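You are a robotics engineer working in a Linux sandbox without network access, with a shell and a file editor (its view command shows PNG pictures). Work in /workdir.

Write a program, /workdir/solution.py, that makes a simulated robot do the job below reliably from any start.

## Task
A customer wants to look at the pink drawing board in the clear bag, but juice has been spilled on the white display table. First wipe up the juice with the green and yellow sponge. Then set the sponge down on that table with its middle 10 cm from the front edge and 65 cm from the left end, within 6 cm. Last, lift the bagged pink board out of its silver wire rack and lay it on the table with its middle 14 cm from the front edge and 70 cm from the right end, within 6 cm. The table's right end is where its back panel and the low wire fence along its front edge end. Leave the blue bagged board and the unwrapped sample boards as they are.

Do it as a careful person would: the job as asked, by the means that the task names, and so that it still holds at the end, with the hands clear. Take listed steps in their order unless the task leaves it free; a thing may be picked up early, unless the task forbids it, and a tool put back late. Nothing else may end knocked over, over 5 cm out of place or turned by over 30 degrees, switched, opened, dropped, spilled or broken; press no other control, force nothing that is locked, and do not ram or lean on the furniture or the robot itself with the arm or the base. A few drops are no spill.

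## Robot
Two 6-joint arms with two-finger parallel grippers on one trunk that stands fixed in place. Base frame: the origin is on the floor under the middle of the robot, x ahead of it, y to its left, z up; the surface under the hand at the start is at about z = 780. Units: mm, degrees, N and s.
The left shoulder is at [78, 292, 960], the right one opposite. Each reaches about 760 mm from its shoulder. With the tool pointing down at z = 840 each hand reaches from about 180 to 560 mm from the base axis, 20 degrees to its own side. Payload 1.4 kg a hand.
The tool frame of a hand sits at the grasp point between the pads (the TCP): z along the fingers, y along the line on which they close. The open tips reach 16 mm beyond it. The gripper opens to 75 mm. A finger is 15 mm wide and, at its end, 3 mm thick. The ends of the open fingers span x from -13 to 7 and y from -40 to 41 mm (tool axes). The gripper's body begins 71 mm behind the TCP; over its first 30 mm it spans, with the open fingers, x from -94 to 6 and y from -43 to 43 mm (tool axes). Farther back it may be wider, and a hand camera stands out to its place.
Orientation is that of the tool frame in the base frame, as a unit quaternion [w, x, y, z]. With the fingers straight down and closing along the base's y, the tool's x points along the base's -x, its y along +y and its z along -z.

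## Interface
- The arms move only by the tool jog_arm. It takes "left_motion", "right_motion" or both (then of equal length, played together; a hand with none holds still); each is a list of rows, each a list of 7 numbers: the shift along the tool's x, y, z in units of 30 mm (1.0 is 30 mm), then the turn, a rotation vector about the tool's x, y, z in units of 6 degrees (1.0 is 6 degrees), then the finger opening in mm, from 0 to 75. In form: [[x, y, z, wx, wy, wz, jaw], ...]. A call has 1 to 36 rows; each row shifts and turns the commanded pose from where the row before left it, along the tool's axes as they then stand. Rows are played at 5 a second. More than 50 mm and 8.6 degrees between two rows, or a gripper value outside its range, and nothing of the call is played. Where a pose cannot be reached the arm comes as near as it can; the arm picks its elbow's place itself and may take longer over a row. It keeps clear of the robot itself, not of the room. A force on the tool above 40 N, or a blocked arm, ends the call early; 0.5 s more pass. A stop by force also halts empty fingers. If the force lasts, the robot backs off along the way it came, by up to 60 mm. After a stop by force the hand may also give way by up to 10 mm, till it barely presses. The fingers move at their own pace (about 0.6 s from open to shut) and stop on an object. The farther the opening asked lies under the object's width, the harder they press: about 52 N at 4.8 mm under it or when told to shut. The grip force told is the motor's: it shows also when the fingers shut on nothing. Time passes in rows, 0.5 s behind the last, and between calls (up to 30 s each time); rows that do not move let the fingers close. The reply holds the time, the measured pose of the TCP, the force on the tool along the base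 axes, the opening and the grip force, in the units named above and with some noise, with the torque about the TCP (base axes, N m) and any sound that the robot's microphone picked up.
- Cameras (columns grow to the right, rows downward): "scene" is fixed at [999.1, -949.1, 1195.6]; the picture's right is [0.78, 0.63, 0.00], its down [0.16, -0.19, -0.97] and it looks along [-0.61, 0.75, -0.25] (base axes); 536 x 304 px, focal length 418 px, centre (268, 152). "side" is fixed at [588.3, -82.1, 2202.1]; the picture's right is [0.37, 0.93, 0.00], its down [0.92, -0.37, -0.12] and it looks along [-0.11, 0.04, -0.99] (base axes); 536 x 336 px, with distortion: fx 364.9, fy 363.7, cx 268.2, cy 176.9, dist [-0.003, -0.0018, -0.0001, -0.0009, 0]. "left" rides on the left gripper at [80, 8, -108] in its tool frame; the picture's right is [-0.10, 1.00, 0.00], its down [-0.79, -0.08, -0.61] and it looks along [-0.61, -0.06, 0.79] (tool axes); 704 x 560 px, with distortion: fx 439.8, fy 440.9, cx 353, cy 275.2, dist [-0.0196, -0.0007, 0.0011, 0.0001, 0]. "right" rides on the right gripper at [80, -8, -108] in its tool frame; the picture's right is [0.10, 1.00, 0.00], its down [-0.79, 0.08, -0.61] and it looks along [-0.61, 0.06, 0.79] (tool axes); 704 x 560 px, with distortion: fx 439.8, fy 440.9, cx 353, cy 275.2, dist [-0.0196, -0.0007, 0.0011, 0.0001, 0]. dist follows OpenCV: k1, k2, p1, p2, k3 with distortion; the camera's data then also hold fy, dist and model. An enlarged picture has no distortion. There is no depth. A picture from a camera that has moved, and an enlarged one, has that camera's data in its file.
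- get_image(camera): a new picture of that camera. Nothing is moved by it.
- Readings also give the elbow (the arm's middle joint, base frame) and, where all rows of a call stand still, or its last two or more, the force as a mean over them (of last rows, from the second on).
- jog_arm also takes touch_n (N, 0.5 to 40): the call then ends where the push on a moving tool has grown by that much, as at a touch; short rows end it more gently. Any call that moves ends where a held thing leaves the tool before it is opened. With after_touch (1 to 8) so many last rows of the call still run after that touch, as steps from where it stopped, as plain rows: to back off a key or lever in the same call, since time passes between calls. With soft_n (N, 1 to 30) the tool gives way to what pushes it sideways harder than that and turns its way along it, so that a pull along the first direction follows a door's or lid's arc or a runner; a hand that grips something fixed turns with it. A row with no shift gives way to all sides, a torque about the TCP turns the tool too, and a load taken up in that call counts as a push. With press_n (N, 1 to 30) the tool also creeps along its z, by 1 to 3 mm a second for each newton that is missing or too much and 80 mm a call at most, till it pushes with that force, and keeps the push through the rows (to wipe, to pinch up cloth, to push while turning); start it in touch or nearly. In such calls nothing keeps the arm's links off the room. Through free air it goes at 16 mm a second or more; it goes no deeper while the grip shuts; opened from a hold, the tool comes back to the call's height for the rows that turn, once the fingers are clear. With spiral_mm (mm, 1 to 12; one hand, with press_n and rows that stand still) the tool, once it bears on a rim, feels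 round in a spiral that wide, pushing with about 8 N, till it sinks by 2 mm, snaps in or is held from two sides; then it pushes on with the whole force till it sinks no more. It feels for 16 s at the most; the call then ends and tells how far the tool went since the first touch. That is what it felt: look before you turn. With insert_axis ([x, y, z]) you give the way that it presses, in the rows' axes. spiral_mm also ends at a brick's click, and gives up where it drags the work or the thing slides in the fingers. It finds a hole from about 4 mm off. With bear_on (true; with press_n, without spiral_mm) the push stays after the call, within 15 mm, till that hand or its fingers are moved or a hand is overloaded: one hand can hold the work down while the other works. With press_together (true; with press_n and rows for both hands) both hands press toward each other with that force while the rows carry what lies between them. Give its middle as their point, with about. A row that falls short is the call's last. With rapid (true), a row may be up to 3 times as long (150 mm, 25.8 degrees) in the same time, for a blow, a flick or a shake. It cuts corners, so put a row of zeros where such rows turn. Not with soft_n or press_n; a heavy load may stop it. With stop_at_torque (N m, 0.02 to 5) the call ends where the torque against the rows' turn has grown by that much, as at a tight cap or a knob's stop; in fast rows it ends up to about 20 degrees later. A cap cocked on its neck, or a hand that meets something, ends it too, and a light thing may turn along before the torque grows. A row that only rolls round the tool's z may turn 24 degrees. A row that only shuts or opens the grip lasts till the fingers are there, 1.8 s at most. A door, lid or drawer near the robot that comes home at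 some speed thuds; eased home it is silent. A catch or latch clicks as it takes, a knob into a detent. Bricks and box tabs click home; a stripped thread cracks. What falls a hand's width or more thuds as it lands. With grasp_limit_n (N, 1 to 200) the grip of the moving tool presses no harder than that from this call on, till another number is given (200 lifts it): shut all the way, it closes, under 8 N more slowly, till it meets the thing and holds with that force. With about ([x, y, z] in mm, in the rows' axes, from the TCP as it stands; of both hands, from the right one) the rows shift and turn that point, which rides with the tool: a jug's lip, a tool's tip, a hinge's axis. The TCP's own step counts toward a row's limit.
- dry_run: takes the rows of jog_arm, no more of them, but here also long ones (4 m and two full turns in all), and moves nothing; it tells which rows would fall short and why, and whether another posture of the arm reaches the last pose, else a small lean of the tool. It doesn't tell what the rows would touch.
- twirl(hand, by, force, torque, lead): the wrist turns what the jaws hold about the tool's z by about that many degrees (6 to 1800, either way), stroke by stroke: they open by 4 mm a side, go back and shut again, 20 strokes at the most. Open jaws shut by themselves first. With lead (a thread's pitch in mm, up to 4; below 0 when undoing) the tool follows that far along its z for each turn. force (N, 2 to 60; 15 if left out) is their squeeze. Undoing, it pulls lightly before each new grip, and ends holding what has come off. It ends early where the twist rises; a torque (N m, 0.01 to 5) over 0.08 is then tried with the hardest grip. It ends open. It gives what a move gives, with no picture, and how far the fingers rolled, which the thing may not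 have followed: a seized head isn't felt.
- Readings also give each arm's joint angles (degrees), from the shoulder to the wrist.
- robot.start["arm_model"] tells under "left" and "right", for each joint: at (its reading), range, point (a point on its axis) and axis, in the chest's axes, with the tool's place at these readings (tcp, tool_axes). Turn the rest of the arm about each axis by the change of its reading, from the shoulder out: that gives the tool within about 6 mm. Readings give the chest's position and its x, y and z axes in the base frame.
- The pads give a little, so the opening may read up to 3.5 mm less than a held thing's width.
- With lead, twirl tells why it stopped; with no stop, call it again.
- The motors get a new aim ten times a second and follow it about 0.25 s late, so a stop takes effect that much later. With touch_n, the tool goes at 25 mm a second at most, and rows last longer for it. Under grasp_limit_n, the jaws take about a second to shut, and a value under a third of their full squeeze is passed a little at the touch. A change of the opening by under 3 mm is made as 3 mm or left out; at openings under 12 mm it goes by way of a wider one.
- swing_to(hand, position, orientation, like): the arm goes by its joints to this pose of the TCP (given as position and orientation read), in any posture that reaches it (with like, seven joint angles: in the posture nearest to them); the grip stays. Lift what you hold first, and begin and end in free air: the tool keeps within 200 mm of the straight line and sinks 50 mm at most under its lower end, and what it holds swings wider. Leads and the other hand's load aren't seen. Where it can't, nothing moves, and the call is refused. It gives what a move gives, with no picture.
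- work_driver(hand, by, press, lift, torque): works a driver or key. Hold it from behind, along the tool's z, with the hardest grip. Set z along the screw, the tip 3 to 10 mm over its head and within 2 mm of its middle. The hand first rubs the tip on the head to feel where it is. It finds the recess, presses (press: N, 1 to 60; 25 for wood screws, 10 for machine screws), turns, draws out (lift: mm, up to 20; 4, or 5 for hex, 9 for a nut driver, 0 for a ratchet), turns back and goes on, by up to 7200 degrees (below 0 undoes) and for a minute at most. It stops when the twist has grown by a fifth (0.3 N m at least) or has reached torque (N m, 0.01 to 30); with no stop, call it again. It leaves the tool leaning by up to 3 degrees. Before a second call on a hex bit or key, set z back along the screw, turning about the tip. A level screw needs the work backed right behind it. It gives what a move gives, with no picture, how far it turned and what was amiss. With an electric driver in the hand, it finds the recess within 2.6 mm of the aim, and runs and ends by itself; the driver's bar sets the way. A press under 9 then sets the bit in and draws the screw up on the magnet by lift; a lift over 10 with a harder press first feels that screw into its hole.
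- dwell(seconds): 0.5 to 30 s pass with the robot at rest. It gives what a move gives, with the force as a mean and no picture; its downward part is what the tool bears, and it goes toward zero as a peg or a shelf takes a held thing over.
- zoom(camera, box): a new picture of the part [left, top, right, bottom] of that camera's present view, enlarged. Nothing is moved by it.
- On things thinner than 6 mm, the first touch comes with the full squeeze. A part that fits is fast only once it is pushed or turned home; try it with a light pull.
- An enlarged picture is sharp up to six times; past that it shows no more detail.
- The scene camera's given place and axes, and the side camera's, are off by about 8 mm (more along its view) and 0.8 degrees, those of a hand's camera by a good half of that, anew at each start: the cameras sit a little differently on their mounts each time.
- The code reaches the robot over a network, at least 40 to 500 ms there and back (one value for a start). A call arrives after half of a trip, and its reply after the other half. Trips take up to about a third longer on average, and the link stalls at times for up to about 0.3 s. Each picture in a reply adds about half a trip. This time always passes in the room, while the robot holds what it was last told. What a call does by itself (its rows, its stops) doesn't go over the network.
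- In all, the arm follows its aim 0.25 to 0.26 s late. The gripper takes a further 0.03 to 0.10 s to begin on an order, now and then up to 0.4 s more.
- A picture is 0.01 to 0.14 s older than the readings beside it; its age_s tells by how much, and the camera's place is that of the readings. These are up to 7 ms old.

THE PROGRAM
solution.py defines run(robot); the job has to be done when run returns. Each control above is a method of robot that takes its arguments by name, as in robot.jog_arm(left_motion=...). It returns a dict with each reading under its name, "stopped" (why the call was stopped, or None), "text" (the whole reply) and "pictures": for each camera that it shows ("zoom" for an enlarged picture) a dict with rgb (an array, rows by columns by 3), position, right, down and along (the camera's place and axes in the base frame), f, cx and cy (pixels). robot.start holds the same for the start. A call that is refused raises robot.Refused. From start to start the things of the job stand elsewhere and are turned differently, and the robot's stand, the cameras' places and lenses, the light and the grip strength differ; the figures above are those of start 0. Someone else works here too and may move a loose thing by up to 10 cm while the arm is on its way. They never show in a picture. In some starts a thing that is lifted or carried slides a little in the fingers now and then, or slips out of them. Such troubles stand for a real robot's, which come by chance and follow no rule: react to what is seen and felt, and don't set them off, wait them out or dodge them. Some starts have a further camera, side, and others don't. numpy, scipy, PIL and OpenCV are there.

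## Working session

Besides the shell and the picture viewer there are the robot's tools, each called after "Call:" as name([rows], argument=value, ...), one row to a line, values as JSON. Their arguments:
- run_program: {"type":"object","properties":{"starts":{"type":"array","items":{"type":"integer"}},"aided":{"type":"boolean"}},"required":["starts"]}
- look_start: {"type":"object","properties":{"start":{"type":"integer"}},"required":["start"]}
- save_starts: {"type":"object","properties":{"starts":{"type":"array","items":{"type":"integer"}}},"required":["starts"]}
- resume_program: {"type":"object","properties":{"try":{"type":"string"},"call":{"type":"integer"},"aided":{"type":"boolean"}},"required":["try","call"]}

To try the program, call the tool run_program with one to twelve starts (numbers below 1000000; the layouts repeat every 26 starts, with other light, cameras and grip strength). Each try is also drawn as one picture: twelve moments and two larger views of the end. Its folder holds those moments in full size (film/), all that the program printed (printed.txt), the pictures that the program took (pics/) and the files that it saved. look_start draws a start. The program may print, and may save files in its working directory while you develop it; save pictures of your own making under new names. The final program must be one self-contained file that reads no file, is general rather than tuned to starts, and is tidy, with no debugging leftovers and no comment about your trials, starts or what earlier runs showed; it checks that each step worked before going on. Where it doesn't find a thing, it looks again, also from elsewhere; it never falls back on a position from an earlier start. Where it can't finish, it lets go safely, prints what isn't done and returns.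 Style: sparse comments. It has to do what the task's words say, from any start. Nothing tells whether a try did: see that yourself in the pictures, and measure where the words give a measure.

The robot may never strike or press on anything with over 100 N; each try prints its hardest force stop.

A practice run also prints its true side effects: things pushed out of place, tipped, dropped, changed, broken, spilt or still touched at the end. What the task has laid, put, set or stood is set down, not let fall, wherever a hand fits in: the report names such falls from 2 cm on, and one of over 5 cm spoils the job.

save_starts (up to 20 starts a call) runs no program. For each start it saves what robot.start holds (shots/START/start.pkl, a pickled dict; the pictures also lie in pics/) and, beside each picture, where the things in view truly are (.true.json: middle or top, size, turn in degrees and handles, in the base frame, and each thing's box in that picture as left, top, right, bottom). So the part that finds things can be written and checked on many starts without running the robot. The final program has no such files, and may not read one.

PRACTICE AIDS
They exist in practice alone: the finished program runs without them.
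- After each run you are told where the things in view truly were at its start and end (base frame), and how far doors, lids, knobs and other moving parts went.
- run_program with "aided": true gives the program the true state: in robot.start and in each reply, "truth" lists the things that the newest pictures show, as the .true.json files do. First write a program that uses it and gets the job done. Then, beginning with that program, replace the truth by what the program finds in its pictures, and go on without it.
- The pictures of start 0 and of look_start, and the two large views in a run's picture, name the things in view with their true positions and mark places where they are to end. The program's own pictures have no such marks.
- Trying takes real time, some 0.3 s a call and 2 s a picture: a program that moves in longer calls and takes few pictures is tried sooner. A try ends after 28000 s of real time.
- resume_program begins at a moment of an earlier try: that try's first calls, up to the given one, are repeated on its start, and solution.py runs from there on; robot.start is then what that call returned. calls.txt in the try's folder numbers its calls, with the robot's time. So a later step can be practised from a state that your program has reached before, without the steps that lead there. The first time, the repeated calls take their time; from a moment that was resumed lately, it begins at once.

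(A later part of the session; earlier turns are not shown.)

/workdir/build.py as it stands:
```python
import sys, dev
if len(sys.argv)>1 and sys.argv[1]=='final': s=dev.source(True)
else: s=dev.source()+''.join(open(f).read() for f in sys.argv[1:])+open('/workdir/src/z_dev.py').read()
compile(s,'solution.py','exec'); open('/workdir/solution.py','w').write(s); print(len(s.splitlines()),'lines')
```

View /workdir/runs/059_start30/film.png

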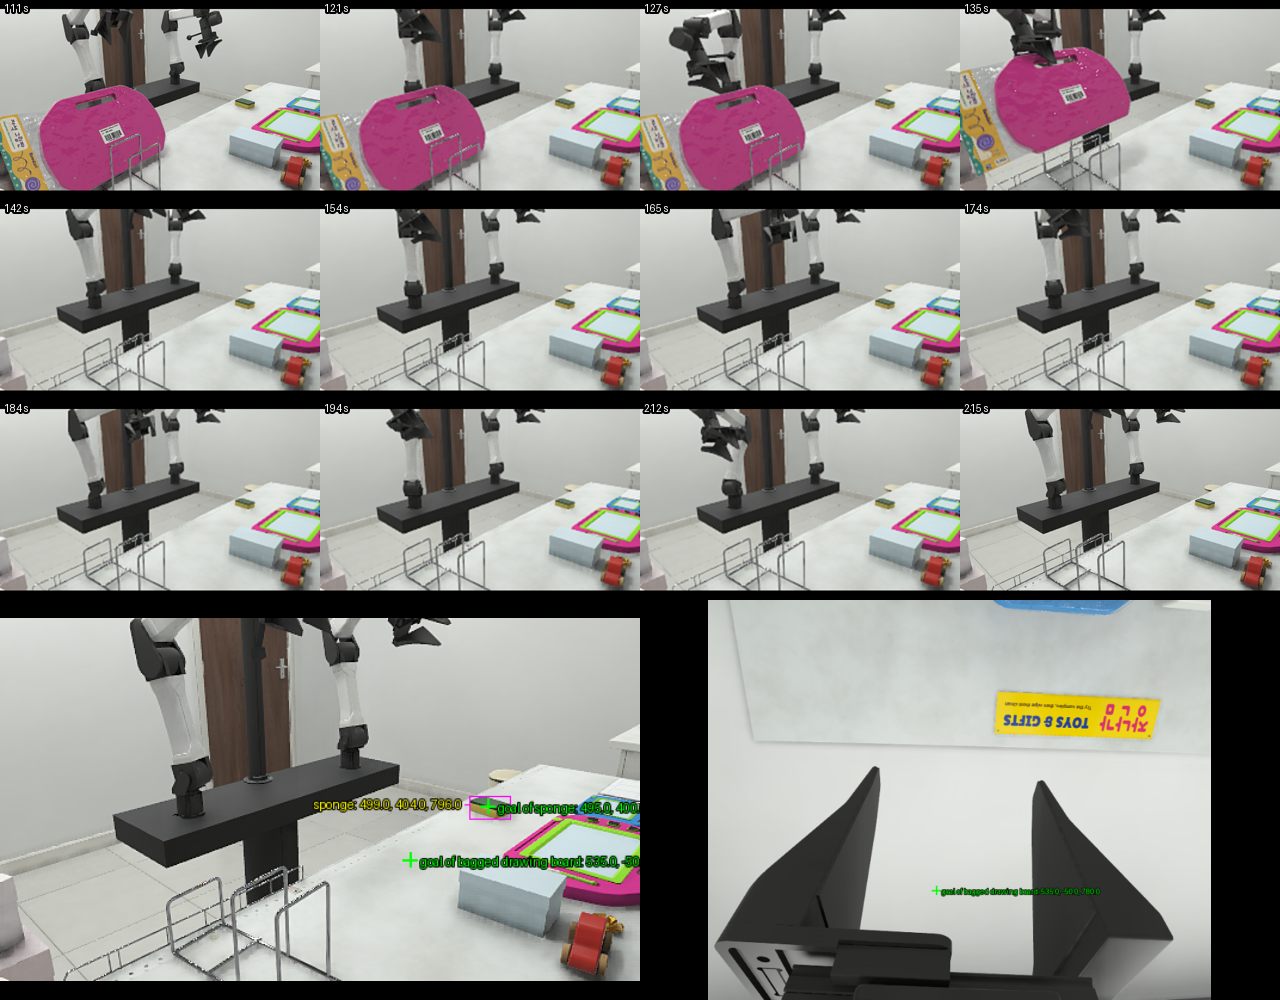

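```bash
cd /workdir; python build.py final; grep -nE "note\(|told\(|inhand|DBG|pickle|traceback|open\(" solution.py; python -m pyflakes solution.py 2>&1 | head; cp solution.py final_v2.py; mkdir -p src_v2; cp src/* src_v2/ 2>/dev/null; diff <(sed -n 1,2000p final_v1.py) solution.py | grep -c '^[<>]'
```

```text
972 lines
python3.13: No module named pyflakes
93
```

Call:
run_program(starts=[200001,200004,200007,200010,200013,200016,200019,200022,200025,200028,200031,200034])

```text
start 200001: the program ran to its end; ended at 219 s after 133 calls; force stops 0; side effects: none; picture: runs/060_start200001/film.png
truly, at the start (base frame, mm): sponge middle [436.0, 346.0, 796.0]; display table front top [535.0, 450.0, 780.0], turned -90.0 degrees; bagged drawing board middle [418.0, -372.0, 908.0], turned -90.0 degrees; three-hoop board rack middle [583.0, -416.0, 864.0], turned -90.0 degrees; small gift box lid middle [770.0, 25.0, 848.0], turned -86.0 degrees; small gift box middle [770.0, 25.0, 819.0], turned -86.0 degrees; carded letter set middle [406.0, -58.0, 524.0], turned -90.0 degrees; carded letter set middle [393.0, -54.0, 524.0], turned -90.0 degrees; carded letter set middle [381.0, -50.0, 524.0], turned -90.0 degrees; carded letter set middle [368.0, -58.0, 524.0], turned -90.0 degrees; carded letter set middle [356.0, -54.0, 524.0], turned -90.0 degrees; carded letter set middle [343.0, -50.0, 524.0], turned -90.0 degrees; header card middle [421.0, -624.0, 922.0], turned to 14.2 degrees (shut 0.0, open 90.0)
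truly, at the end (base frame, mm): sponge middle [505.0, 499.0, 796.0]; display table front top [535.0, 450.0, 780.0], turned -90.0 degrees; bagged drawing board middle [528.0, 68.0, 798.0], turned 91.0 degrees; header card middle [516.0, 321.0, 794.0], turned to 0.8 degrees (shut 0.0, open 90.0)
truly, parts that move: header card turns from 0 (shut) to 90 (open) degrees: 14.2 at the start, -66 to 39 on the way, 0.8 at the end; eraser slider slides from 0 (shut) to 250 (open) mm: 0 at the start, 0 to 0 on the way, 0 at the end; doodle pad slider slides from 0 (shut) to 126 (open) mm: 0 at the start, 0 to 0 on the way, 0 at the end

start 200004: the program ran to its end; ended at 251 s after 143 calls; force stops 0; side effects: none; picture: runs/060_start200004/film.png
truly, at the start (base frame, mm): sponge middle [484.0, 416.0, 796.0]; display table front top [535.0, 450.0, 780.0], turned -90.0 degrees; bagged drawing board middle [418.0, -372.0, 908.0], turned -90.0 degrees
truly, at the end (base frame, mm): sponge middle [506.0, 499.0, 796.0]; display table front top [535.0, 450.0, 780.0], turned -90.0 degrees; bagged drawing board middle [528.0, 77.0, 798.0], turned 92.0 degrees; header card middle [511.0, 330.0, 794.0], turned to 0.8 degrees (shut 0.0, open 90.0)
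truly, parts that move: header card turns from 0 (shut) to 90 (open) degrees: 14.2 at the start, -66.1 to 40.1 on the way, 0.8 at the end; eraser slider slides from 0 (shut) to 250 (open) mm: 0 at the start, 0 to 0 on the way, 0 at the end; doodle pad slider slides from 0 (shut) to 126 (open) mm: 0 at the start, 0 to 0 on the way, 0 at the end; eighth counting bead slides from 0 (shut) to 49 (open) mm: 0 at the start, 0 to 0 on the way, 0 at the end

start 200007: the program ran to its end; ended at 221 s after 133 calls; force stops 0; side effects: none; picture: runs/060_start200007/film.png
truly, at the start (base frame, mm): sponge middle [437.0, 287.0, 796.0]; display table front top [535.0, 400.0, 780.0], turned -90.0 degrees; bagged drawing board middle [418.0, -422.0, 908.0], turned -90.0 degrees
truly, at the end (base frame, mm): sponge middle [502.0, 453.0, 796.0]; display table front top [535.0, 400.0, 780.0], turned -90.0 degrees; bagged drawing board middle [529.0, 32.0, 798.0], turned 90.0 degrees; header card middle [519.0, 285.0, 794.0], turned to 0.8 degrees (shut 0.0, open 90.0)
truly, parts that move: eraser slider slides from 0 (shut) to 250 (open) mm: 0 at the start, 0 to 0 on the way, 0 at the end; header card turns from 0 (shut) to 90 (open) degrees: 14.2 at the start, -74.8 to 38.2 on the way, 0.8 at the end; doodle pad slider slides from 0 (shut) to 126 (open) mm: 0 at the start, 0 to 0 on the way, 0 at the end; eighth counting bead slides from 0 (shut) to 49 (open) mm: 0 at the start, 0 to 0 on the way, 0 at the end; seventh counting bead slides from 0 (shut) to 49 (open) mm: 0 at the start, 0 to 0 on the way, 0 at the end

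start 200010: the program ran to its end; ended at 242 s after 134 calls; force stops 0; side effects: none; picture: runs/060_start200010/film.png
truly, at the start (base frame, mm): sponge middle [462.0, 313.0, 796.0]; display table front top [535.0, 400.0, 780.0], turned -90.0 degrees; bagged drawing board middle [418.0, -422.0, 908.0], turned -90.0 degrees
truly, at the end (base frame, mm): sponge middle [500.0, 451.0, 796.0]; display table front top [535.0, 400.0, 780.0], turned -90.0 degrees; bagged drawing board middle [530.0, 30.0, 798.0], turned 91.0 degrees; header card middle [517.0, 283.0, 794.0], turned to 0.8 degrees (shut 0.0, open 90.0)
truly, parts that move: header card turns from 0 (shut) to 90 (open) degrees: 14.2 at the start, -63.4 to 39.2 on the way, 0.8 at the end; eraser slider slides from 0 (shut) to 250 (open) mm: 0 at the start, 0 to 0 on the way, 0 at the end; doodle pad slider slides from 0 (shut) to 126 (open) mm: 0 at the start, 0 to 0 on the way, 0 at the end

start 200013: the program ran to its end; ended at 246 s after 120 calls; force stops 0; side effects: none; picture: runs/060_start200013/film.png
truly, at the start (base frame, mm): sponge middle [531.0, 341.0, 796.0]; display table front top [585.0, 350.0, 780.0], turned -90.0 degrees; bagged drawing board middle [468.0, -472.0, 908.0], turned -90.0 degrees
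truly, at the end (base frame, mm): sponge middle [551.0, 400.0, 796.0]; display table front top [585.0, 350.0, 780.0], turned -90.0 degrees; bagged drawing board middle [577.0, -19.0, 798.0], turned 89.0 degrees; header card middle [572.0, 234.0, 794.0], turned to 0.8 degrees (shut 0.0, open 90.0)
truly, parts that move: header card turns from 0 (shut) to 90 (open) degrees: 14.2 at the start, -65.2 to 39.2 on the way, 0.8 at the end; eraser slider slides from 0 (shut) to 250 (open) mm: 0 at the start, 0 to 0 on the way, 0 at the end; doodle pad slider slides from 0 (shut) to 126 (open) mm: 0 at the start, 0 to 0 on the way, 0 at the end; eighth counting bead slides from 0 (shut) to 49 (open) mm: 0 at the start, 0 to 0 on the way, 0 at the end

start 200016: the program ran to its end; ended at 231 s after 120 calls; force stops 0; side effects: none; picture: runs/060_start200016/film.png
truly, at the start (base frame, mm): sponge middle [464.0, 233.0, 796.0]; display table front top [535.0, 350.0, 780.0], turned -90.0 degrees; bagged drawing board middle [418.0, -472.0, 908.0], turned -90.0 degrees
truly, at the end (base frame, mm): sponge middle [501.0, 399.0, 796.0]; display table front top [535.0, 350.0, 780.0], turned -90.0 degrees; bagged drawing board middle [528.0, -22.0, 798.0], turned 91.0 degrees; header card middle [514.0, 231.0, 794.0], turned to 0.8 degrees (shut 0.0, open 90.0)
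truly, parts that move: header card turns from 0 (shut) to 90 (open) degrees: 14.2 at the start, -50.8 to 38 on the way, 0.8 at the end; eraser slider slides from 0 (shut) to 250 (open) mm: 0 at the start, 0 to 0 on the way, 0 at the end; doodle pad slider slides from 0 (shut) to 126 (open) mm: 0 at the start, 0 to 0 on the way, 0 at the end; eighth counting bead slides from 0 (shut) to 49 (open) mm: 0 at the start, 0 to 0 on the way, 0 at the end

start 200019: the program ran to its end; ended at 224 s after 120 calls; force stops 0; side effects: none; picture: runs/060_start200019/film.png
truly, at the start (base frame, mm): sponge middle [478.0, 265.0, 796.0]; display table front top [585.0, 400.0, 780.0], turned -90.0 degrees; bagged drawing board middle [468.0, -422.0, 908.0], turned -90.0 degrees
truly, at the end (base frame, mm): sponge middle [551.0, 448.0, 796.0]; display table front top [585.0, 400.0, 780.0], turned -90.0 degrees; bagged drawing board middle [579.0, 26.0, 798.0], turned 90.0 degrees; header card middle [571.0, 279.0, 794.0], turned to 0.8 degrees (shut 0.0, open 90.0)
truly, parts that move: header card turns from 0 (shut) to 90 (open) degrees: 14.2 at the start, -65.5 to 37.6 on the way, 0.8 at the end; eraser slider slides from 0 (shut) to 250 (open) mm: 0 at the start, 0 to 0 on the way, 0 at the end; doodle pad slider slides from 0 (shut) to 126 (open) mm: 0 at the start, 0 to 0 on the way, 0 at the end; eighth counting bead slides from 0 (shut) to 49 (open) mm: 0 at the start, 0 to 0 on the way, 0 at the end

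start 200022: the program ran to its end; ended at 194 s after 118 calls; force stops 0; side effects: none; picture: runs/060_start200022/film.png
truly, at the start (base frame, mm): sponge middle [472.0, 240.0, 796.0]; display table front top [535.0, 350.0, 780.0], turned -90.0 degrees; bagged drawing board middle [418.0, -472.0, 908.0], turned -90.0 degrees
truly, at the end (base frame, mm): sponge middle [503.0, 403.0, 796.0]; display table front top [535.0, 350.0, 780.0], turned -90.0 degrees; bagged drawing board middle [527.0, -36.0, 798.0], turned 93.0 degrees; header card middle [507.0, 216.0, 794.0], turned to 0.8 degrees (shut 0.0, open 90.0)
truly, parts that move: header card turns from 0 (shut) to 90 (open) degrees: 14.2 at the start, -62.1 to 38.7 on the way, 0.8 at the end; eraser slider slides from 0 (shut) to 250 (open) mm: 0 at the start, 0 to 0 on the way, 0 at the end; doodle pad slider slides from 0 (shut) to 126 (open) mm: 0 at the start, 0 to 0 on the way, 0 at the end; eighth counting bead slides from 0 (shut) to 49 (open) mm: 0 at the start, 0 to 0 on the way, 0 at the end

start 200025: the program ran to its end; ended at 230 s after 137 calls; force stops 0; side effects: none; picture: runs/060_start200025/film.png
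truly, at the start (base frame, mm): sponge middle [476.0, 465.0, 796.0]; display table front top [535.0, 450.0, 780.0], turned -90.0 degrees; bagged drawing board middle [418.0, -372.0, 908.0], turned -89.0 degrees; three-hoop board rack middle [583.0, -416.0, 864.0], turned -90.0 degrees; small gift box lid middle [770.0, 25.0, 848.0], turned -86.0 degrees; small gift box middle [770.0, 25.0, 819.0], turned -86.0 degrees; carded letter set middle [406.0, -58.0, 524.0], turned -90.0 degrees; carded letter set middle [393.0, -54.0, 524.0], turned -90.0 degrees; carded letter set middle [381.0, -50.0, 524.0], turned -90.0 degrees; carded letter set middle [368.0, -58.0, 524.0], turned -90.0 degrees; carded letter set middle [356.0, -54.0, 524.0], turned -90.0 degrees; header card middle [423.0, -624.0, 924.0], turned to 11.4 degrees (shut 0.0, open 90.0); carded letter set middle [343.0, -50.0, 524.0], turned -90.0 degrees
truly, at the end (base frame, mm): sponge middle [500.0, 500.0, 796.0]; display table front top [535.0, 450.0, 780.0], turned -90.0 degrees; bagged drawing board middle [527.0, 74.0, 798.0], turned 89.0 degrees; header card middle [522.0, 327.0, 794.0], turned to 0.8 degrees (shut 0.0, open 90.0)
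truly, parts that move: header card turns from 0 (shut) to 90 (open) degrees: 11.4 at the start, -64.6 to 39.2 on the way, 0.8 at the end; eraser slider slides from 0 (shut) to 250 (open) mm: 0 at the start, 0 to 0 on the way, 0 at the end; doodle pad slider slides from 0 (shut) to 126 (open) mm: 0 at the start, 0 to 0 on the way, 0 at the end; eighth counting bead slides from 0 (shut) to 49 (open) mm: 0 at the start, 0 to 0 on the way, 0 at the end

start 200028: the program ran to its end; ended at 241 s after 118 calls; force stops 0; side effects: none; picture: runs/060_start200028/film.png
truly, at the start (base frame, mm): sponge middle [489.0, 256.0, 796.0]; display table front top [535.0, 400.0, 780.0], turned -90.0 degrees; bagged drawing board middle [418.0, -422.0, 908.0], turned -90.0 degrees
truly, at the end (base frame, mm): sponge middle [503.0, 450.0, 796.0]; display table front top [535.0, 400.0, 780.0], turned -90.0 degrees; bagged drawing board middle [528.0, 29.0, 798.0], turned 90.0 degrees; header card middle [520.0, 282.0, 794.0], turned to 0.8 degrees (shut 0.0, open 90.0)
truly, parts that move: header card turns from 0 (shut) to 90 (open) degrees: 14.2 at the start, -69.1 to 40.1 on the way, 0.8 at the end; eraser slider slides from 0 (shut) to 250 (open) mm: 0 at the start, 0 to 0 on the way, 0 at the end; doodle pad slider slides from 0 (shut) to 126 (open) mm: 0 at the start, 0 to 0 on the way, 0 at the end; eighth counting bead slides from 0 (shut) to 49 (open) mm: 0 at the start, 0 to 0 on the way, 0 at the end

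start 200031: the program ran to its end; ended at 212 s after 120 calls; force stops 0; side effects: none; picture: runs/060_start200031/film.png
truly, at the start (base frame, mm): sponge middle [430.0, 388.0, 796.0]; display table front top [535.0, 400.0, 780.0], turned -90.0 degrees; bagged drawing board middle [418.0, -422.0, 908.0], turned -90.0 degrees; three-hoop board rack middle [583.0, -466.0, 864.0], turned -90.0 degrees; header card middle [421.0, -674.0, 922.0], turned to 14.2 degrees (shut 0.0, open 90.0); small gift box lid middle [770.0, -25.0, 848.0], turned -86.0 degrees; small gift box middle [770.0, -25.0, 819.0], turned -86.0 degrees; carded letter set middle [406.0, -108.0, 524.0], turned -90.0 degrees; carded letter set middle [393.0, -104.0, 524.0], turned -90.0 degrees; carded letter set middle [381.0, -100.0, 524.0], turned -90.0 degrees; carded letter set middle [368.0, -108.0, 524.0], turned -90.0 degrees; carded letter set middle [356.0, -104.0, 524.0], turned -90.0 degrees
truly, at the end (base frame, mm): sponge middle [497.0, 448.0, 796.0]; display table front top [535.0, 400.0, 780.0], turned -90.0 degrees; bagged drawing board middle [526.0, 31.0, 798.0], turned 89.0 degrees; header card middle [521.0, 284.0, 794.0], turned to 0.8 degrees (shut 0.0, open 90.0)
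truly, parts that move: header card turns from 0 (shut) to 90 (open) degrees: 14.2 at the start, -60.2 to 39.3 on the way, 0.8 at the end; eraser slider slides from 0 (shut) to 250 (open) mm: 0 at the start, 0 to 0 on the way, 0 at the end; doodle pad slider slides from 0 (shut) to 126 (open) mm: 0 at the start, 0 to 0 on the way, 0 at the end; eighth counting bead slides from 0 (shut) to 49 (open) mm: 0 at the start, 0 to 0 on the way, 0 at the end

start 200034: the program ran to its end; ended at 207 s after 123 calls; force stops 0; side effects: none; picture: runs/060_start200034/film.png
truly, at the start (base frame, mm): sponge middle [545.0, 333.0, 796.0]; display table front top [585.0, 350.0, 780.0], turned -90.0 degrees; bagged drawing board middle [468.0, -472.0, 908.0], turned -90.0 degrees
truly, at the end (base frame, mm): sponge middle [551.0, 401.0, 796.0]; display table front top [585.0, 350.0, 780.0], turned -90.0 degrees; bagged drawing board middle [578.0, -31.0, 798.0], turned 91.0 degrees; header card middle [564.0, 222.0, 794.0], turned to 0.8 degrees (shut 0.0, open 90.0)
truly, parts that move: header card turns from 0 (shut) to 90 (open) degrees: 14.2 at the start, -74.5 to 38 on the way, 0.8 at the end; eraser slider slides from 0 (shut) to 250 (open) mm: 0 at the start, 0 to 0 on the way, 0 at the end; doodle pad slider slides from 0 (shut) to 126 (open) mm: 0 at the start, 0 to 0 on the way, 0 at the end; eighth counting bead slides from 0 (shut) to 49 (open) mm: 0 at the start, 0 to 0 on the way, 0 at the end
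```

```bash
cd /workdir; d=runs/060_start200001; ls $d $d/film; ls $d/pics | grep -v json | tr '\n' ' '; cat $d/printed.txt; sed -n 1,140p $d/calls.txt | cut -c1-110 | awk 'NR>28' | head -110; cat /tmp/e.py
```

```text
runs/060_start200001:
calls.txt
film
film.png
pics
printed.txt
solution.py

runs/060_start200001/film:
00_0s.png
01_22s.png
02_36s.png
03_55s.png
04_71s.png
05_88s.png
06_104s.png
07_122s.png
08_137s.png
09_162s.png
10_183s.png
11_219s.png
000_left.png 000_right.png 000_scene.png 000_side.png 009_right.png 011_right.png 014_right.png 016_right.png 018_right.png 021_right.png 023_right.png 025_right.png 028_right.png 031_left.png 034_left.png 036_left.png 039_left.png 042_left.png 044_left.png 046_left.png 049_left.png 051_left.png 053_left.png 056_left.png 059_left.png 061_left.png 063_left.png 066_left.png 068_left.png 070_left.png 074_left.png 094_right.png 100_left.png 104_left.png 108_right.png 110_right.png 113_right.png 115_right.png 118_right.png 120_right.png 123_right.png 125_right.png 132_left.png 142_left.png 149_left.png 152_left.png 158_left.png 160_left.png 29 44.9 s jog_arm
30 45.0 s get_image
31 49.0 s jog_arm
32 49.1 s get_image
33 55.0 s jog_arm
34 55.0 s get_image
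35 57.3 s jog_arm
36 57.3 s get_image
37 59.0 s jog_arm
38 59.0 s get_image
39 62.5 s jog_arm
40 62.5 s get_image
41 64.0 s jog_arm
42 64.0 s get_image
43 66.7 s jog_arm
44 66.7 s get_image
45 70.6 s jog_arm
46 70.6 s get_image
47 76.3 s jog_arm
48 76.4 s get_image
49 78.6 s jog_arm
50 78.7 s get_image
51 80.3 s jog_arm
52 80.4 s get_image
53 83.3 s jog_arm
54 83.4 s get_image
55 84.2 s jog_arm
56 84.3 s get_image
57 86.3 s jog_arm
58 86.4 s get_image
59 88.5 s jog_arm
60 89.2 s jog_arm
61 89.3 s get_image
62 90.9 s jog_arm
63 95.3 s jog_arm
64 96.5 s jog_arm
65 98.1 s jog_arm
66 99.3 s jog_arm
67 103.7 s jog_arm
68 105.5 s jog_arm
69 109.8 s jog_arm
70 111.6 s jog_arm
71 116.0 s jog_arm
72 117.8 s jog_arm
73 122.2 s jog_arm
74 125.3 s jog_arm
75 127.4 s jog_arm
76 127.5 s get_image
77 129.6 s jog_arm
78 131.1 s jog_arm
79 132.5 s jog_arm
80 135.7 s jog_arm
81 135.7 s get_image
82 136.9 s jog_arm
83 139.3 s jog_arm
84 139.4 s get_image
85 144.5 s jog_arm
86 149.1 s jog_arm
87 149.2 s get_image
88 151.2 s jog_arm
89 151.3 s get_image
90 152.6 s jog_arm
91 152.6 s get_image
92 154.2 s jog_arm
93 154.3 s get_image
94 156.3 s jog_arm
95 157.9 s jog_arm
96 157.9 s get_image
97 159.6 s jog_arm
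98 159.6 s get_image
99 161.7 s jog_arm
100 161.7 s get_image
101 163.4 s jog_arm
102 163.5 s get_image
103 167.7 s jog_arm
104 173.3 s jog_arm
105 175.1 s jog_arm
106 176.7 s jog_arm
107 177.5 s jog_arm
108 177.5 s get_image
109 179.7 s jog_arm
110 181.4 s jog_arm
111 182.6 s jog_arm
112 185.6 s jog_arm
113 186.9 s jog_arm
114 187.7 s jog_arm
115 191.3 s jog_arm
116 192.1 s jog_arm
117 192.2 s get_image
118 196.9 s jog_arm
119 199.1 s jog_arm
120 199.9 s jog_arm
121 202.9 s jog_arm
122 203.7 s jog_arm
123 203.7 s get_image
124 204.8 s jog_arm
125 205.7 s jog_arm
126 205.8 s get_image
127 207.0 s jog_arm
128 208.8 s jog_arm
129 212.6 s jog_arm
130 213.4 s jog_arm
131 213.4 s get_image
132 218.4 s jog_arm
133 218.5 s get_image
import sys,glob,cv2,numpy as np
sys.path.insert(0,'/workdir')
from dev import *
class V: pass
for d in sorted(glob.glob('/workdir/runs/%s*'%sys.argv[1]),key=lambda d:int(d.split('start')[-1])):
    fs=sorted(glob.glob(d+'/pics/*.png'))
    r=[f for f in fs if f.endswith('right.png')]
    out=[];w0=None
    for f in r[11:]:
        v=V(); v.rgb=cv2.imread(f)[...,::-1].copy()
        try: w=edge_width(v)
        except Exception as e: w=0
        out.append('%s:%d'%(f.split('/')[-1][:3],w))
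    print(d.split('start')[-1],' '.join(out))
```

```bash
cd /workdir; python /tmp/e.py 060; for d in runs/060_*; do echo -n "$(basename $d): "; cat $d/printed.txt | tr '\n' ' '; echo; done
cat > /tmp/wipe.py <<'E'
import sys,glob,cv2,numpy as np
rows=[]
for d in sorted(glob.glob('/workdir/runs/%s*'%sys.argv[1]),key=lambda d:int(d.split('start')[-1])):
    fs=sorted(glob.glob(d+'/pics/*.png'))
    L=[f for f in fs if f.endswith('left.png')]; R=[f for f in fs if f.endswith('right.png')]
    # first over-table picture (left no. 8) and the left picture after the sponge was set down
    before=cv2.imread(L[8]); 
    k=int(R[10].split('/')[-1][:3])
    after=cv2.imread(R[10])
    a=[cv2.resize(i,(264,210),interpolation=cv2.INTER_AREA) for i in (before,after)]
    im=np.hstack(a); cv2.putText(im,d.split('start')[-1],(4,16),0,0.55,(0,0,255),2); rows.append(im)
while len(rows)%3: rows.append(np.zeros_like(rows[0]))
cv2.imwrite('/tmp/w.png',np.vstack([np.hstack(rows[i:i+3]) for i in range(0,len(rows),3)]))
E
python /tmp/wipe.py 060
```

```text
200001 108:216 110:52 113:68 115:87 118:180 120:180 123:181 125:171
200004 110:188 112:56 115:67 118:86 121:179 124:127 128:181 132:177 134:176 136:166
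200007 107:154 109:49 112:67 114:87 117:178 119:178 122:178 124:174
200010 109:98 111:52 113:69 115:85 119:173 121:173 123:165 125:163
200013 098:98 101:51 103:69 105:87 109:177 111:176 113:159 115:158
200016 095:1 097:50 099:66 101:82 105:159 107:158 109:158 112:153
200019 094:111 097:49 099:66 101:84 105:167 107:168 109:167 111:162
200022 090:1 093:49 095:66 097:82 101:157 103:157 105:157 107:154
200025 109:174 111:52 114:67 117:88 120:186 123:188 125:186 127:169
200028 094:138 097:51 099:72 101:87 105:186 107:188 109:178 111:177
200031 093:97 095:54 097:69 099:89 103:182 105:182 107:183 110:175
200034 095:65 098:47 100:64 102:79 106:148 108:148 110:148 112:146
060_start200001: 
060_start200004: 
060_start200007: 
060_start200010: 
060_start200013: 
060_start200016: 
060_start200019: 
060_start200022: 
060_start200025: 
060_start200028: 
060_start200031: 
060_start200034: 
```

View /tmp/w.png

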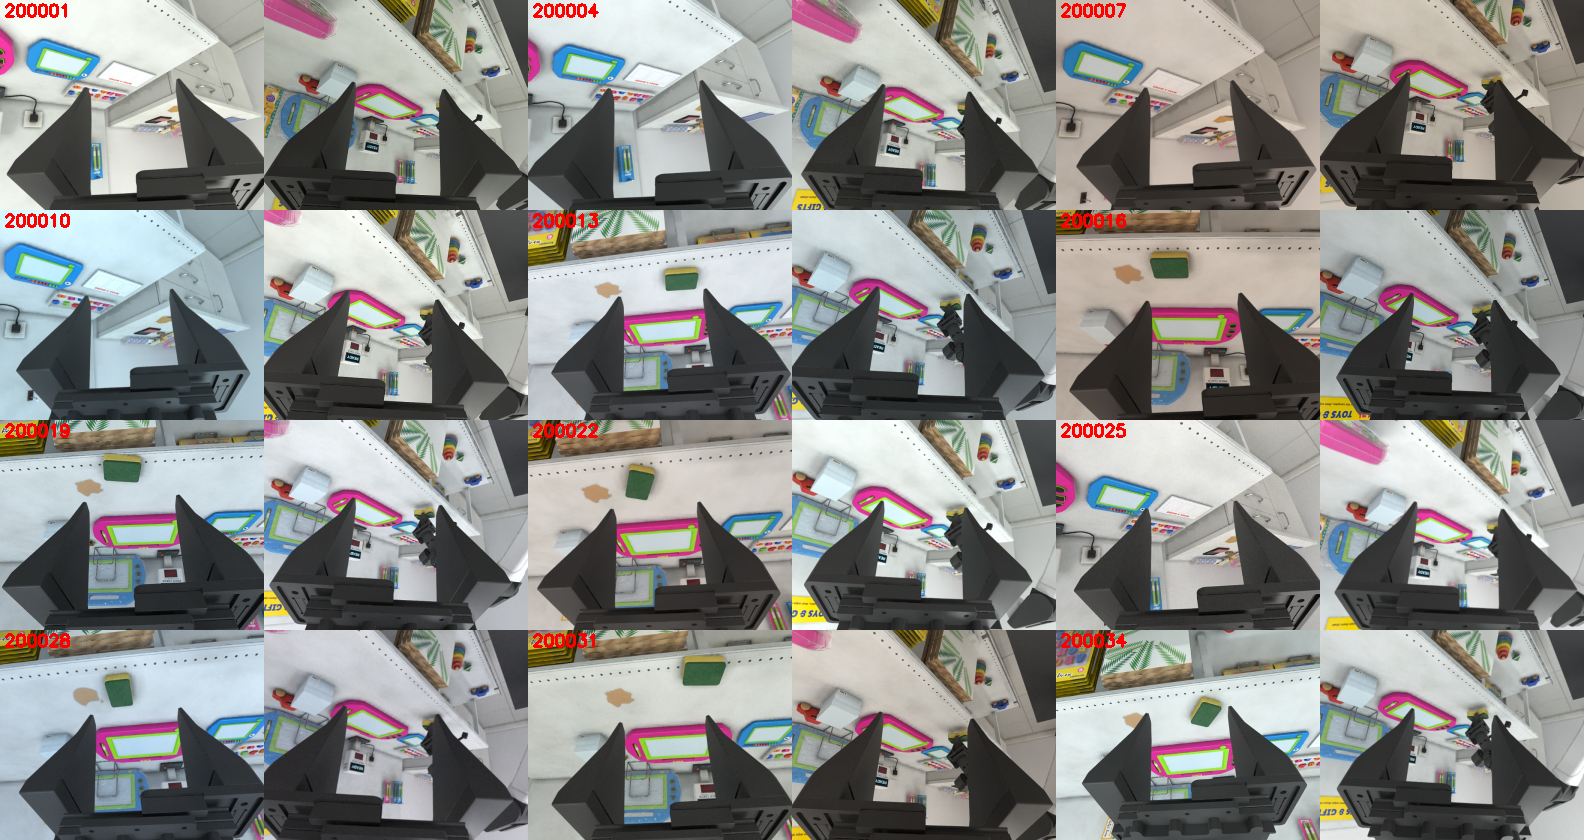

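```bash
cd /workdir; for d in runs/040_* ; do echo -n "$(basename $d): "; grep -E "left (ends|calibrated)" $d/dbg.txt | sed -E 's/calibrated cost ([0-9.]+).*/cost \1/' | tr '\n' ' '; echo; done; for d in runs/041_* runs/060_*; do echo -n "$(basename $d) $(ls $d/pics/*left.png | wc -l) | "; done; echo; cat dev.py | head -80; cat runs/060_start200001/pics/031_left.json 2>/dev/null | head -c 600
```

```text
040_start1003: [37] left cost 57.8 [37] left ends [1102.5 1102.8] 
040_start10102: [37] left cost 35.3 [37] left ends [1044.6 1048.3] 
040_start2010: [37] left cost 35.6 [37] left ends [1103.3] [51] left cost 105.0 [51] left ends [1102.9 1103.  1103.4] 
040_start3021: [37] left cost 25.4 [37] left ends [1098.2 1099.9] 
040_start4036: [38] left cost 30.0 [38] left ends [1150.1] [52] left cost 55.3 [52] left ends [1150.  1150.2 1150.3] 
040_start46: [37] left cost 15.6 [37] left ends [1150.8 1152.2] 
040_start5047: [38] left cost 20.2 [38] left ends [1146.3 1147.9] 
040_start58: [38] left cost 37.5 [38] left ends [1150.9] [52] left cost 66.3 [52] left ends [1150.5 1150.9 1151. ] 
040_start6058: [37] left cost 25.9 [37] left ends [1105.6 1106. ] 
040_start7069: [38] left cost 42.0 [38] left ends [1161.5] [52] left cost 68.3 [52] left ends [1156.4 1159.3 1161.1] 
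040_start8080: [37] left cost 20.4 [37] left ends [1150.8] [51] left cost 35.0 [51] left ends [1150.5 1152.2 1152.2] 
041_start11111 27 | 041_start123457 27 | 041_start22223 20 | 041_start33337 20 | 041_start39 20 | 041_start44449 28 | 041_start48 27 | 041_start55561 20 | 041_start66673 39 | 041_start77789 28 | 041_start88801 20 | 041_start99907 28 | 060_start200001 27 | 060_start200004 27 | 060_start200007 27 | 060_start200010 27 | 060_start200013 21 | 060_start200016 20 | 060_start200019 20 | 060_start200022 20 | 060_start200025 27 | 060_start200028 20 | 060_start200031 20 | 060_start200034 21 | 
import sys, pickle, glob, re, time, numpy as np
np.set_printoptions(precision=1,suppress=True,linewidth=220)
def source(final=False):
    s=''.join(open(f).read() for f in sorted(glob.glob('/workdir/src/[a-y]_*.py')))
    if final: s=''.join(l for l in s.splitlines(True) if '#DBG' not in l)
    return s
def note(*a): print(*a)
exec(compile(source(),'src','exec'))
class Fake:
    def __init__(s,start): s.start=start
def things(r): return {x['name']:x for x in r['truth']}
def survey007():
    for run in sorted(glob.glob('/workdir/runs/007*')):
        try: L=pickle.load(open(run+'/log.pkl','rb'))
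        except Exception as e: continue
        if L[-1][0]!='start': continue
        st=L[-1][2]
        arms={s:Arm(Fake(st),s) for s in('left','right')}; V=[]
        for i in range(22):
            tag,cam,r,last=L[i]; arms[cam].read(last); V.append(View(arms[cam],r['pictures'][cam]))
        yield run[-7:],things(st),arms,V
def topview(v,x0,x1,y0,y1,z=0,res=1.,marks=100):
    import cv2
    xs,ys=np.arange(x1,x0,-res),np.arange(y1,y0,-res); im,ok=v.sample(v.rgb,grid(xs,ys,z))
    if marks:
        for x in range(int(np.ceil(x0/marks))*marks,int(x1),marks):
            r=int((x1-x)/res); cv2.putText(im,str(x),(0,r),0,0.4,(255,0,0),1)
            for y in range(int(np.ceil(y0/marks))*marks,int(y1),marks):
                c=int((y1-y)/res); cv2.drawMarker(im,(c,r),(255,0,0),cv2.MARKER_CROSS,5); cv2.putText(im,str(y),(c-10,12),0,0.4,(255,0,0),1)
    return im
from tools import sheet
def load_log(run):
    d=sorted(glob.glob('/workdir/runs/%s*'%run))[0] if not run.startswith('/') else run
    return pickle.load(open(d+'/log.pkl','rb'))
def pics(run):
    return [(e[3],e[1]['camera'],list(e[2]['pictures'].values())[0],e[2]) for e in load_log(run) if e[0] in('get_image','zoom')]
def show(run,lo=0,hi=9999,cols=4,scale=0.5,path='/workdir/view/a.png'):
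    P=[p for p in pics(run) if lo<=p[0]<=hi]; sheet([p[2]['rgb'] for p in P],cols,path,[p[0] for p in P],scale)
def replay(run):
    """arms (calibrated on the first 2 surveys) and all hand views of a run, by call number"""
    import io, contextlib
    L=load_log(run); st=L[0][1]; arms={s:Arm(Fake(st),s) for s in('left','right')}; V={}; T={}
    for e in L[1:]:
        if len(e)<4 or not isinstance(e[2],dict): continue
        name,k,r,n=e
        if 'left_position' in r:
            for a in arms.values(): a.read(r)
        if name=='get_image' and k['camera'] in arms:
            V[n]=View(arms[k['camera']],r['pictures'][k['camera']])
            if 'truth' in r: T[n]=things(r)
    with contextlib.redirect_stdout(io.StringIO()):
        for s,a in arms.items(): calibrate(a,[v for v in V.values() if v.arm is a][:len(SURVEY[s])])
    return arms,V,T
def overlay(v,pose=None,mask=None,corners=None):
    im=v.rgb.copy()
    if mask is not None: cv2.drawContours(im,cv2.findContours(mask.astype('u1'),cv2.RETR_LIST,cv2.CHAIN_APPROX_NONE)[0],-1,(0,255,0),1)
    if pose is not None:
        P=v.project(apply(pose,slab(BOARD_OUTLINE,27)+[0,0,4.5] if corners is None else corners))
        cv2.polylines(im,[cv2.convexHull(np.round(P).astype('i4'))],True,(0,0,255),1)
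    return im
def resumed(run):
    """hand views of a resumed run, by call number, with the truth"""
    d=sorted(glob.glob('/workdir/runs/%s_*'%run))[0]; L=load_log(d)
    st=pickle.load(open(glob.glob('/workdir/exp/state_*_%s.pkl'%d.split('_')[-1])[0],'rb')); arms={}
    for s in('left','right'): arms[s]=Arm.__new__(Arm); arms[s].__dict__.update(st[s])
    V={};T={}
    for name,k,r,n in L[1:]:
        if 'left_position' in r:
            for a in arms.values(): a.read(r)
        if name=='get_image':
            V[n]=View(arms[k['camera']],r['pictures'][k['camera']]); T[n]=things(r)
    return arms,V,T
{"position": [205.5, 609.7, 1117.7], "right": [-0.7266, 0.6743, 0.1322], "down": [0.3527, 0.2009, 0.9139], "along": [0.5897, 0.7106, -0.3838], "f": 439.8, "cx": 353.0, "cy": 275.2, "fy": 440.9, "dist": [-0.0196, -0.0007, 0.0011, 0.0001, 0], "model": "radial", "age_s": 0.04}
```

Call:
run_program(starts=[300014,300016,300017,300019,300020,300022,300025,300028,300031,300033,300034,300036])

```text
start 300014: the program ran to its end; ended at 227 s after 120 calls; force stops 0; side effects: none; picture: runs/061_start300014/film.png
truly, at the start (base frame, mm): sponge middle [493.0, 415.0, 796.0]; display table front top [535.0, 400.0, 780.0], turned -90.0 degrees; bagged drawing board middle [418.0, -422.0, 908.0], turned -90.0 degrees
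truly, at the end (base frame, mm): sponge middle [500.0, 450.0, 796.0]; display table front top [535.0, 400.0, 780.0], turned -90.0 degrees; bagged drawing board middle [528.0, 18.0, 798.0], turned 90.0 degrees; header card middle [519.0, 271.0, 794.0], turned to 0.8 degrees (shut 0.0, open 90.0)
truly, parts that move: header card turns from 0 (shut) to 90 (open) degrees: 14.2 at the start, -67.1 to 39.9 on the way, 0.8 at the end; eraser slider slides from 0 (shut) to 250 (open) mm: 0 at the start, 0 to 0 on the way, 0 at the end; doodle pad slider slides from 0 (shut) to 126 (open) mm: 0 at the start, 0 to 0 on the way, 0 at the end; eighth counting bead slides from 0 (shut) to 49 (open) mm: 0 at the start, 0 to 0 on the way, 0 at the end

start 300016: the program ran to its end; ended at 205 s after 120 calls; force stops 0; side effects: none; picture: runs/061_start300016/film.png
truly, at the start (base frame, mm): sponge middle [558.0, 373.0, 796.0]; display table front top [585.0, 400.0, 780.0], turned -90.0 degrees; bagged drawing board middle [468.0, -422.0, 908.0], turned -90.0 degrees
truly, at the end (base frame, mm): sponge middle [545.0, 450.0, 796.0]; display table front top [585.0, 400.0, 780.0], turned -90.0 degrees; bagged drawing board middle [580.0, 20.0, 798.0], turned 92.0 degrees; header card middle [562.0, 273.0, 794.0], turned to 0.8 degrees (shut 0.0, open 90.0)
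truly, parts that move: header card turns from 0 (shut) to 90 (open) degrees: 14.2 at the start, -73.6 to 38.3 on the way, 0.8 at the end; eraser slider slides from 0 (shut) to 250 (open) mm: 0 at the start, 0 to 0 on the way, 0 at the end; doodle pad slider slides from 0 (shut) to 126 (open) mm: 0 at the start, 0 to 0 on the way, 0 at the end

start 300017: the program ran to its end; ended at 212 s after 121 calls; force stops 0; side effects: none; picture: runs/061_start300017/film.png
truly, at the start (base frame, mm): sponge middle [435.0, 353.0, 796.0]; display table front top [535.0, 450.0, 780.0], turned -90.0 degrees; bagged drawing board middle [418.0, -372.0, 908.0], turned -90.0 degrees; three-hoop board rack middle [583.0, -416.0, 864.0], turned -90.0 degrees; small gift box lid middle [770.0, 25.0, 848.0], turned -86.0 degrees; small gift box middle [770.0, 25.0, 819.0], turned -86.0 degrees; carded letter set middle [406.0, -58.0, 524.0], turned -90.0 degrees; carded letter set middle [393.0, -54.0, 524.0], turned -90.0 degrees; carded letter set middle [381.0, -50.0, 524.0], turned -90.0 degrees; carded letter set middle [368.0, -58.0, 524.0], turned -90.0 degrees; carded letter set middle [356.0, -54.0, 524.0], turned -90.0 degrees; carded letter set middle [343.0, -50.0, 524.0], turned -90.0 degrees; header card middle [421.0, -624.0, 922.0], turned to 14.2 degrees (shut 0.0, open 90.0)
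truly, at the end (base frame, mm): sponge middle [502.0, 498.0, 796.0]; display table front top [535.0, 450.0, 780.0], turned -90.0 degrees; bagged drawing board middle [528.0, 62.0, 798.0], turned 91.0 degrees; header card middle [514.0, 315.0, 794.0], turned to 0.8 degrees (shut 0.0, open 90.0)
truly, parts that move: header card turns from 0 (shut) to 90 (open) degrees: 14.2 at the start, -69.8 to 39.7 on the way, 0.8 at the end; eraser slider slides from 0 (shut) to 250 (open) mm: 0 at the start, 0 to 0 on the way, 0 at the end; doodle pad slider slides from 0 (shut) to 126 (open) mm: 0 at the start, 0 to 0 on the way, 0 at the end; eighth counting bead slides from 0 (shut) to 49 (open) mm: 0 at the start, 0 to 0 on the way, 0 at the end

start 300019: the program ran to its end; ended at 241 s after 147 calls; force stops 0; side effects: none; picture: runs/061_start300019/film.png
truly, at the start (base frame, mm): sponge middle [484.0, 380.0, 796.0]; display table front top [535.0, 400.0, 780.0], turned -90.0 degrees; bagged drawing board middle [418.0, -422.0, 908.0], turned -90.0 degrees
truly, at the end (base frame, mm): sponge middle [505.0, 448.0, 796.0]; display table front top [535.0, 400.0, 780.0], turned -90.0 degrees; bagged drawing board middle [529.0, 14.0, 798.0], turned 90.0 degrees; header card middle [521.0, 268.0, 794.0], turned to 0.8 degrees (shut 0.0, open 90.0)
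truly, parts that move: header card turns from 0 (shut) to 90 (open) degrees: 14.2 at the start, -68.8 to 39.8 on the way, 0.8 at the end; eraser slider slides from 0 (shut) to 250 (open) mm: 0 at the start, 0 to 0 on the way, 0 at the end; doodle pad slider slides from 0 (shut) to 126 (open) mm: 0 at the start, 0 to 0 on the way, 0 at the end; eighth counting bead slides from 0 (shut) to 49 (open) mm: 0 at the start, 0 to 0 on the way, 0 at the end

start 300020: the program ran to its end; ended at 218 s after 133 calls; force stops 0; side effects: none; picture: runs/061_start300020/film.png
truly, at the start (base frame, mm): sponge middle [435.0, 393.0, 796.0]; display table front top [535.0, 450.0, 780.0], turned -90.0 degrees; bagged drawing board middle [417.0, -377.0, 908.0], turned -91.0 degrees; three-hoop board rack middle [583.0, -416.0, 864.0], turned -90.0 degrees; small gift box lid middle [770.0, 25.0, 848.0], turned -86.0 degrees; small gift box middle [770.0, 25.0, 819.0], turned -86.0 degrees; carded letter set middle [406.0, -58.0, 524.0], turned -90.0 degrees; carded letter set middle [393.0, -54.0, 524.0], turned -90.0 degrees; carded letter set middle [381.0, -50.0, 524.0], turned -90.0 degrees; carded letter set middle [368.0, -58.0, 524.0], turned -90.0 degrees; carded letter set middle [356.0, -54.0, 524.0], turned -90.0 degrees; carded letter set middle [343.0, -50.0, 524.0], turned -90.0 degrees; header card middle [417.0, -629.0, 927.0], turned to 16.4 degrees (shut 0.0, open 90.0)
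truly, at the end (base frame, mm): sponge middle [500.0, 499.0, 796.0]; display table front top [535.0, 450.0, 780.0], turned -90.0 degrees; bagged drawing board middle [527.0, 79.0, 798.0], turned 89.0 degrees; header card middle [521.0, 332.0, 794.0], turned to 0.8 degrees (shut 0.0, open 90.0)
truly, parts that move: header card turns from 0 (shut) to 90 (open) degrees: 16.4 at the start, -58.1 to 37.6 on the way, 0.8 at the end; eraser slider slides from 0 (shut) to 250 (open) mm: 0 at the start, 0 to 0 on the way, 0 at the end; doodle pad slider slides from 0 (shut) to 126 (open) mm: 0 at the start, 0 to 0 on the way, 0 at the end

start 300022: the program ran to its end; ended at 245 s after 135 calls; force stops 0; side effects: none; picture: runs/061_start300022/film.png
truly, at the start (base frame, mm): sponge middle [442.0, 285.0, 796.0]; display table front top [535.0, 400.0, 780.0], turned -90.0 degrees; bagged drawing board middle [418.0, -422.0, 908.0], turned -90.0 degrees
truly, at the end (base frame, mm): sponge middle [500.0, 452.0, 796.0]; display table front top [535.0, 400.0, 780.0], turned -90.0 degrees; bagged drawing board middle [529.0, 41.0, 798.0], turned 90.0 degrees; header card middle [521.0, 294.0, 794.0], turned to 0.8 degrees (shut 0.0, open 90.0)
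truly, parts that move: eraser slider slides from 0 (shut) to 250 (open) mm: 0 at the start, 0 to 0 on the way, 0 at the end; header card turns from 0 (shut) to 90 (open) degrees: 14.2 at the start, -75.5 to 39.1 on the way, 0.8 at the end; doodle pad slider slides from 0 (shut) to 126 (open) mm: 0 at the start, 0 to 0 on the way, 0 at the end; eighth counting bead slides from 0 (shut) to 49 (open) mm: 0 at the start, 0 to 0 on the way, 0 at the end

start 300025: the program ran to its end; ended at 222 s after 122 calls; force stops 0; side effects: none; picture: runs/061_start300025/film.png
truly, at the start (base frame, mm): sponge middle [438.0, 474.0, 796.0]; display table front top [535.0, 450.0, 780.0], turned -90.0 degrees; bagged drawing board middle [418.0, -372.0, 908.0], turned -90.0 degrees; three-hoop board rack middle [583.0, -416.0, 864.0], turned -90.0 degrees; small gift box lid middle [770.0, 25.0, 848.0], turned -86.0 degrees; small gift box middle [770.0, 25.0, 819.0], turned -86.0 degrees; carded letter set middle [406.0, -58.0, 524.0], turned -90.0 degrees; carded letter set middle [393.0, -54.0, 524.0], turned -90.0 degrees; carded letter set middle [381.0, -50.0, 524.0], turned -90.0 degrees; carded letter set middle [368.0, -58.0, 524.0], turned -90.0 degrees; carded letter set middle [356.0, -54.0, 524.0], turned -90.0 degrees; carded letter set middle [343.0, -50.0, 524.0], turned -90.0 degrees; header card middle [421.0, -624.0, 922.0], turned to 14.2 degrees (shut 0.0, open 90.0)
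truly, at the end (base frame, mm): sponge middle [502.0, 499.0, 796.0]; display table front top [535.0, 450.0, 780.0], turned -90.0 degrees; bagged drawing board middle [528.0, 64.0, 798.0], turned 91.0 degrees; header card middle [515.0, 317.0, 794.0], turned to 0.8 degrees (shut 0.0, open 90.0)
truly, parts that move: header card turns from 0 (shut) to 90 (open) degrees: 14.2 at the start, -69.3 to 39.4 on the way, 0.8 at the end; eraser slider slides from 0 (shut) to 250 (open) mm: 0 at the start, 0 to 0 on the way, 0 at the end; doodle pad slider slides from 0 (shut) to 126 (open) mm: 0 at the start, 0 to 0 on the way, 0 at the end; eighth counting bead slides from 0 (shut) to 49 (open) mm: 0 at the start, 0 to 0 on the way, 0 at the end

start 300028: the program ran to its end; ended at 199 s after 122 calls; force stops 0; side effects: none; picture: runs/061_start300028/film.png
truly, at the start (base frame, mm): sponge middle [506.0, 294.0, 796.0]; display table front top [585.0, 350.0, 780.0], turned -90.0 degrees; bagged drawing board middle [468.0, -472.0, 908.0], turned -90.0 degrees
truly, at the end (base frame, mm): sponge middle [550.0, 398.0, 796.0]; display table front top [585.0, 350.0, 780.0], turned -90.0 degrees; bagged drawing board middle [578.0, -25.0, 798.0], turned 89.0 degrees; header card middle [573.0, 228.0, 794.0], turned to 0.8 degrees (shut 0.0, open 90.0)
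truly, parts that move: header card turns from 0 (shut) to 90 (open) degrees: 14.2 at the start, -45.3 to 36.4 on the way, 0.8 at the end; eraser slider slides from 0 (shut) to 250 (open) mm: 0 at the start, 0 to 0 on the way, 0 at the end; doodle pad slider slides from 0 (shut) to 126 (open) mm: 0 at the start, 0 to 0 on the way, 0 at the end

start 300031: the simulator could not run this start; take another

start 300033: the program ran to its end; ended at 230 s after 133 calls; force stops 0; side effects: none; picture: runs/061_start300033/film.png
truly, at the start (base frame, mm): sponge middle [439.0, 331.0, 796.0]; display table front top [535.0, 350.0, 780.0], turned -90.0 degrees; bagged drawing board middle [418.0, -472.0, 908.0], turned -90.0 degrees
truly, at the end (base frame, mm): sponge middle [503.0, 402.0, 796.0]; display table front top [535.0, 350.0, 780.0], turned -90.0 degrees; bagged drawing board middle [529.0, -23.0, 798.0], turned 93.0 degrees; header card middle [505.0, 229.0, 794.0], turned to 0.8 degrees (shut 0.0, open 90.0)
truly, parts that move: header card turns from 0 (shut) to 90 (open) degrees: 14.2 at the start, -65.2 to 39.3 on the way, 0.8 at the end; eraser slider slides from 0 (shut) to 250 (open) mm: 0 at the start, 0 to 0 on the way, 0 at the end; doodle pad slider slides from 0 (shut) to 126 (open) mm: 0 at the start, 0 to 0 on the way, 0 at the end; eighth counting bead slides from 0 (shut) to 49 (open) mm: 0 at the start, 0 to 0 on the way, 0 at the end

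start 300034: the program ran to its end; ended at 197 s after 119 calls; force stops 0; side effects: none; picture: runs/061_start300034/film.png
truly, at the start (base frame, mm): sponge middle [486.0, 455.0, 796.0]; display table front top [585.0, 450.0, 780.0], turned -90.0 degrees; bagged drawing board middle [468.0, -372.0, 908.0], turned -90.0 degrees; header card middle [471.0, -624.0, 922.0], turned to 14.2 degrees (shut 0.0, open 90.0); tall gift box lid middle [365.0, -765.0, 962.0], turned -72.0 degrees; tall gift box middle [365.0, -765.0, 931.0], turned -72.0 degrees; large shallow gift box lid middle [339.0, -768.0, 863.0], turned -87.0 degrees; large shallow gift box middle [339.0, -768.0, 852.0], turned -87.0 degrees; large deep gift box lid middle [336.0, -761.0, 801.0], turned -90.0 degrees; large deep gift box middle [336.0, -761.0, 783.0], turned -90.0 degrees; three-hoop board rack middle [633.0, -416.0, 864.0], turned -90.0 degrees
truly, at the end (base frame, mm): sponge middle [553.0, 501.0, 796.0]; display table front top [585.0, 450.0, 780.0], turned -90.0 degrees; bagged drawing board middle [579.0, 67.0, 798.0], turned 91.0 degrees; header card middle [567.0, 320.0, 794.0], turned to 0.8 degrees (shut 0.0, open 90.0)
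truly, parts that move: header card turns from 0 (shut) to 90 (open) degrees: 14.2 at the start, -70.1 to 38.7 on the way, 0.8 at the end; eraser slider slides from 0 (shut) to 250 (open) mm: 0 at the start, 0 to 0 on the way, 0 at the end; doodle pad slider slides from 0 (shut) to 126 (open) mm: 0 at the start, 0 to 0 on the way, 0 at the end; eighth counting bead slides from 0 (shut) to 49 (open) mm: 0 at the start, 0 to 0 on the way, 0 at the end

start 300036: the simulator could not run this start; take another
```

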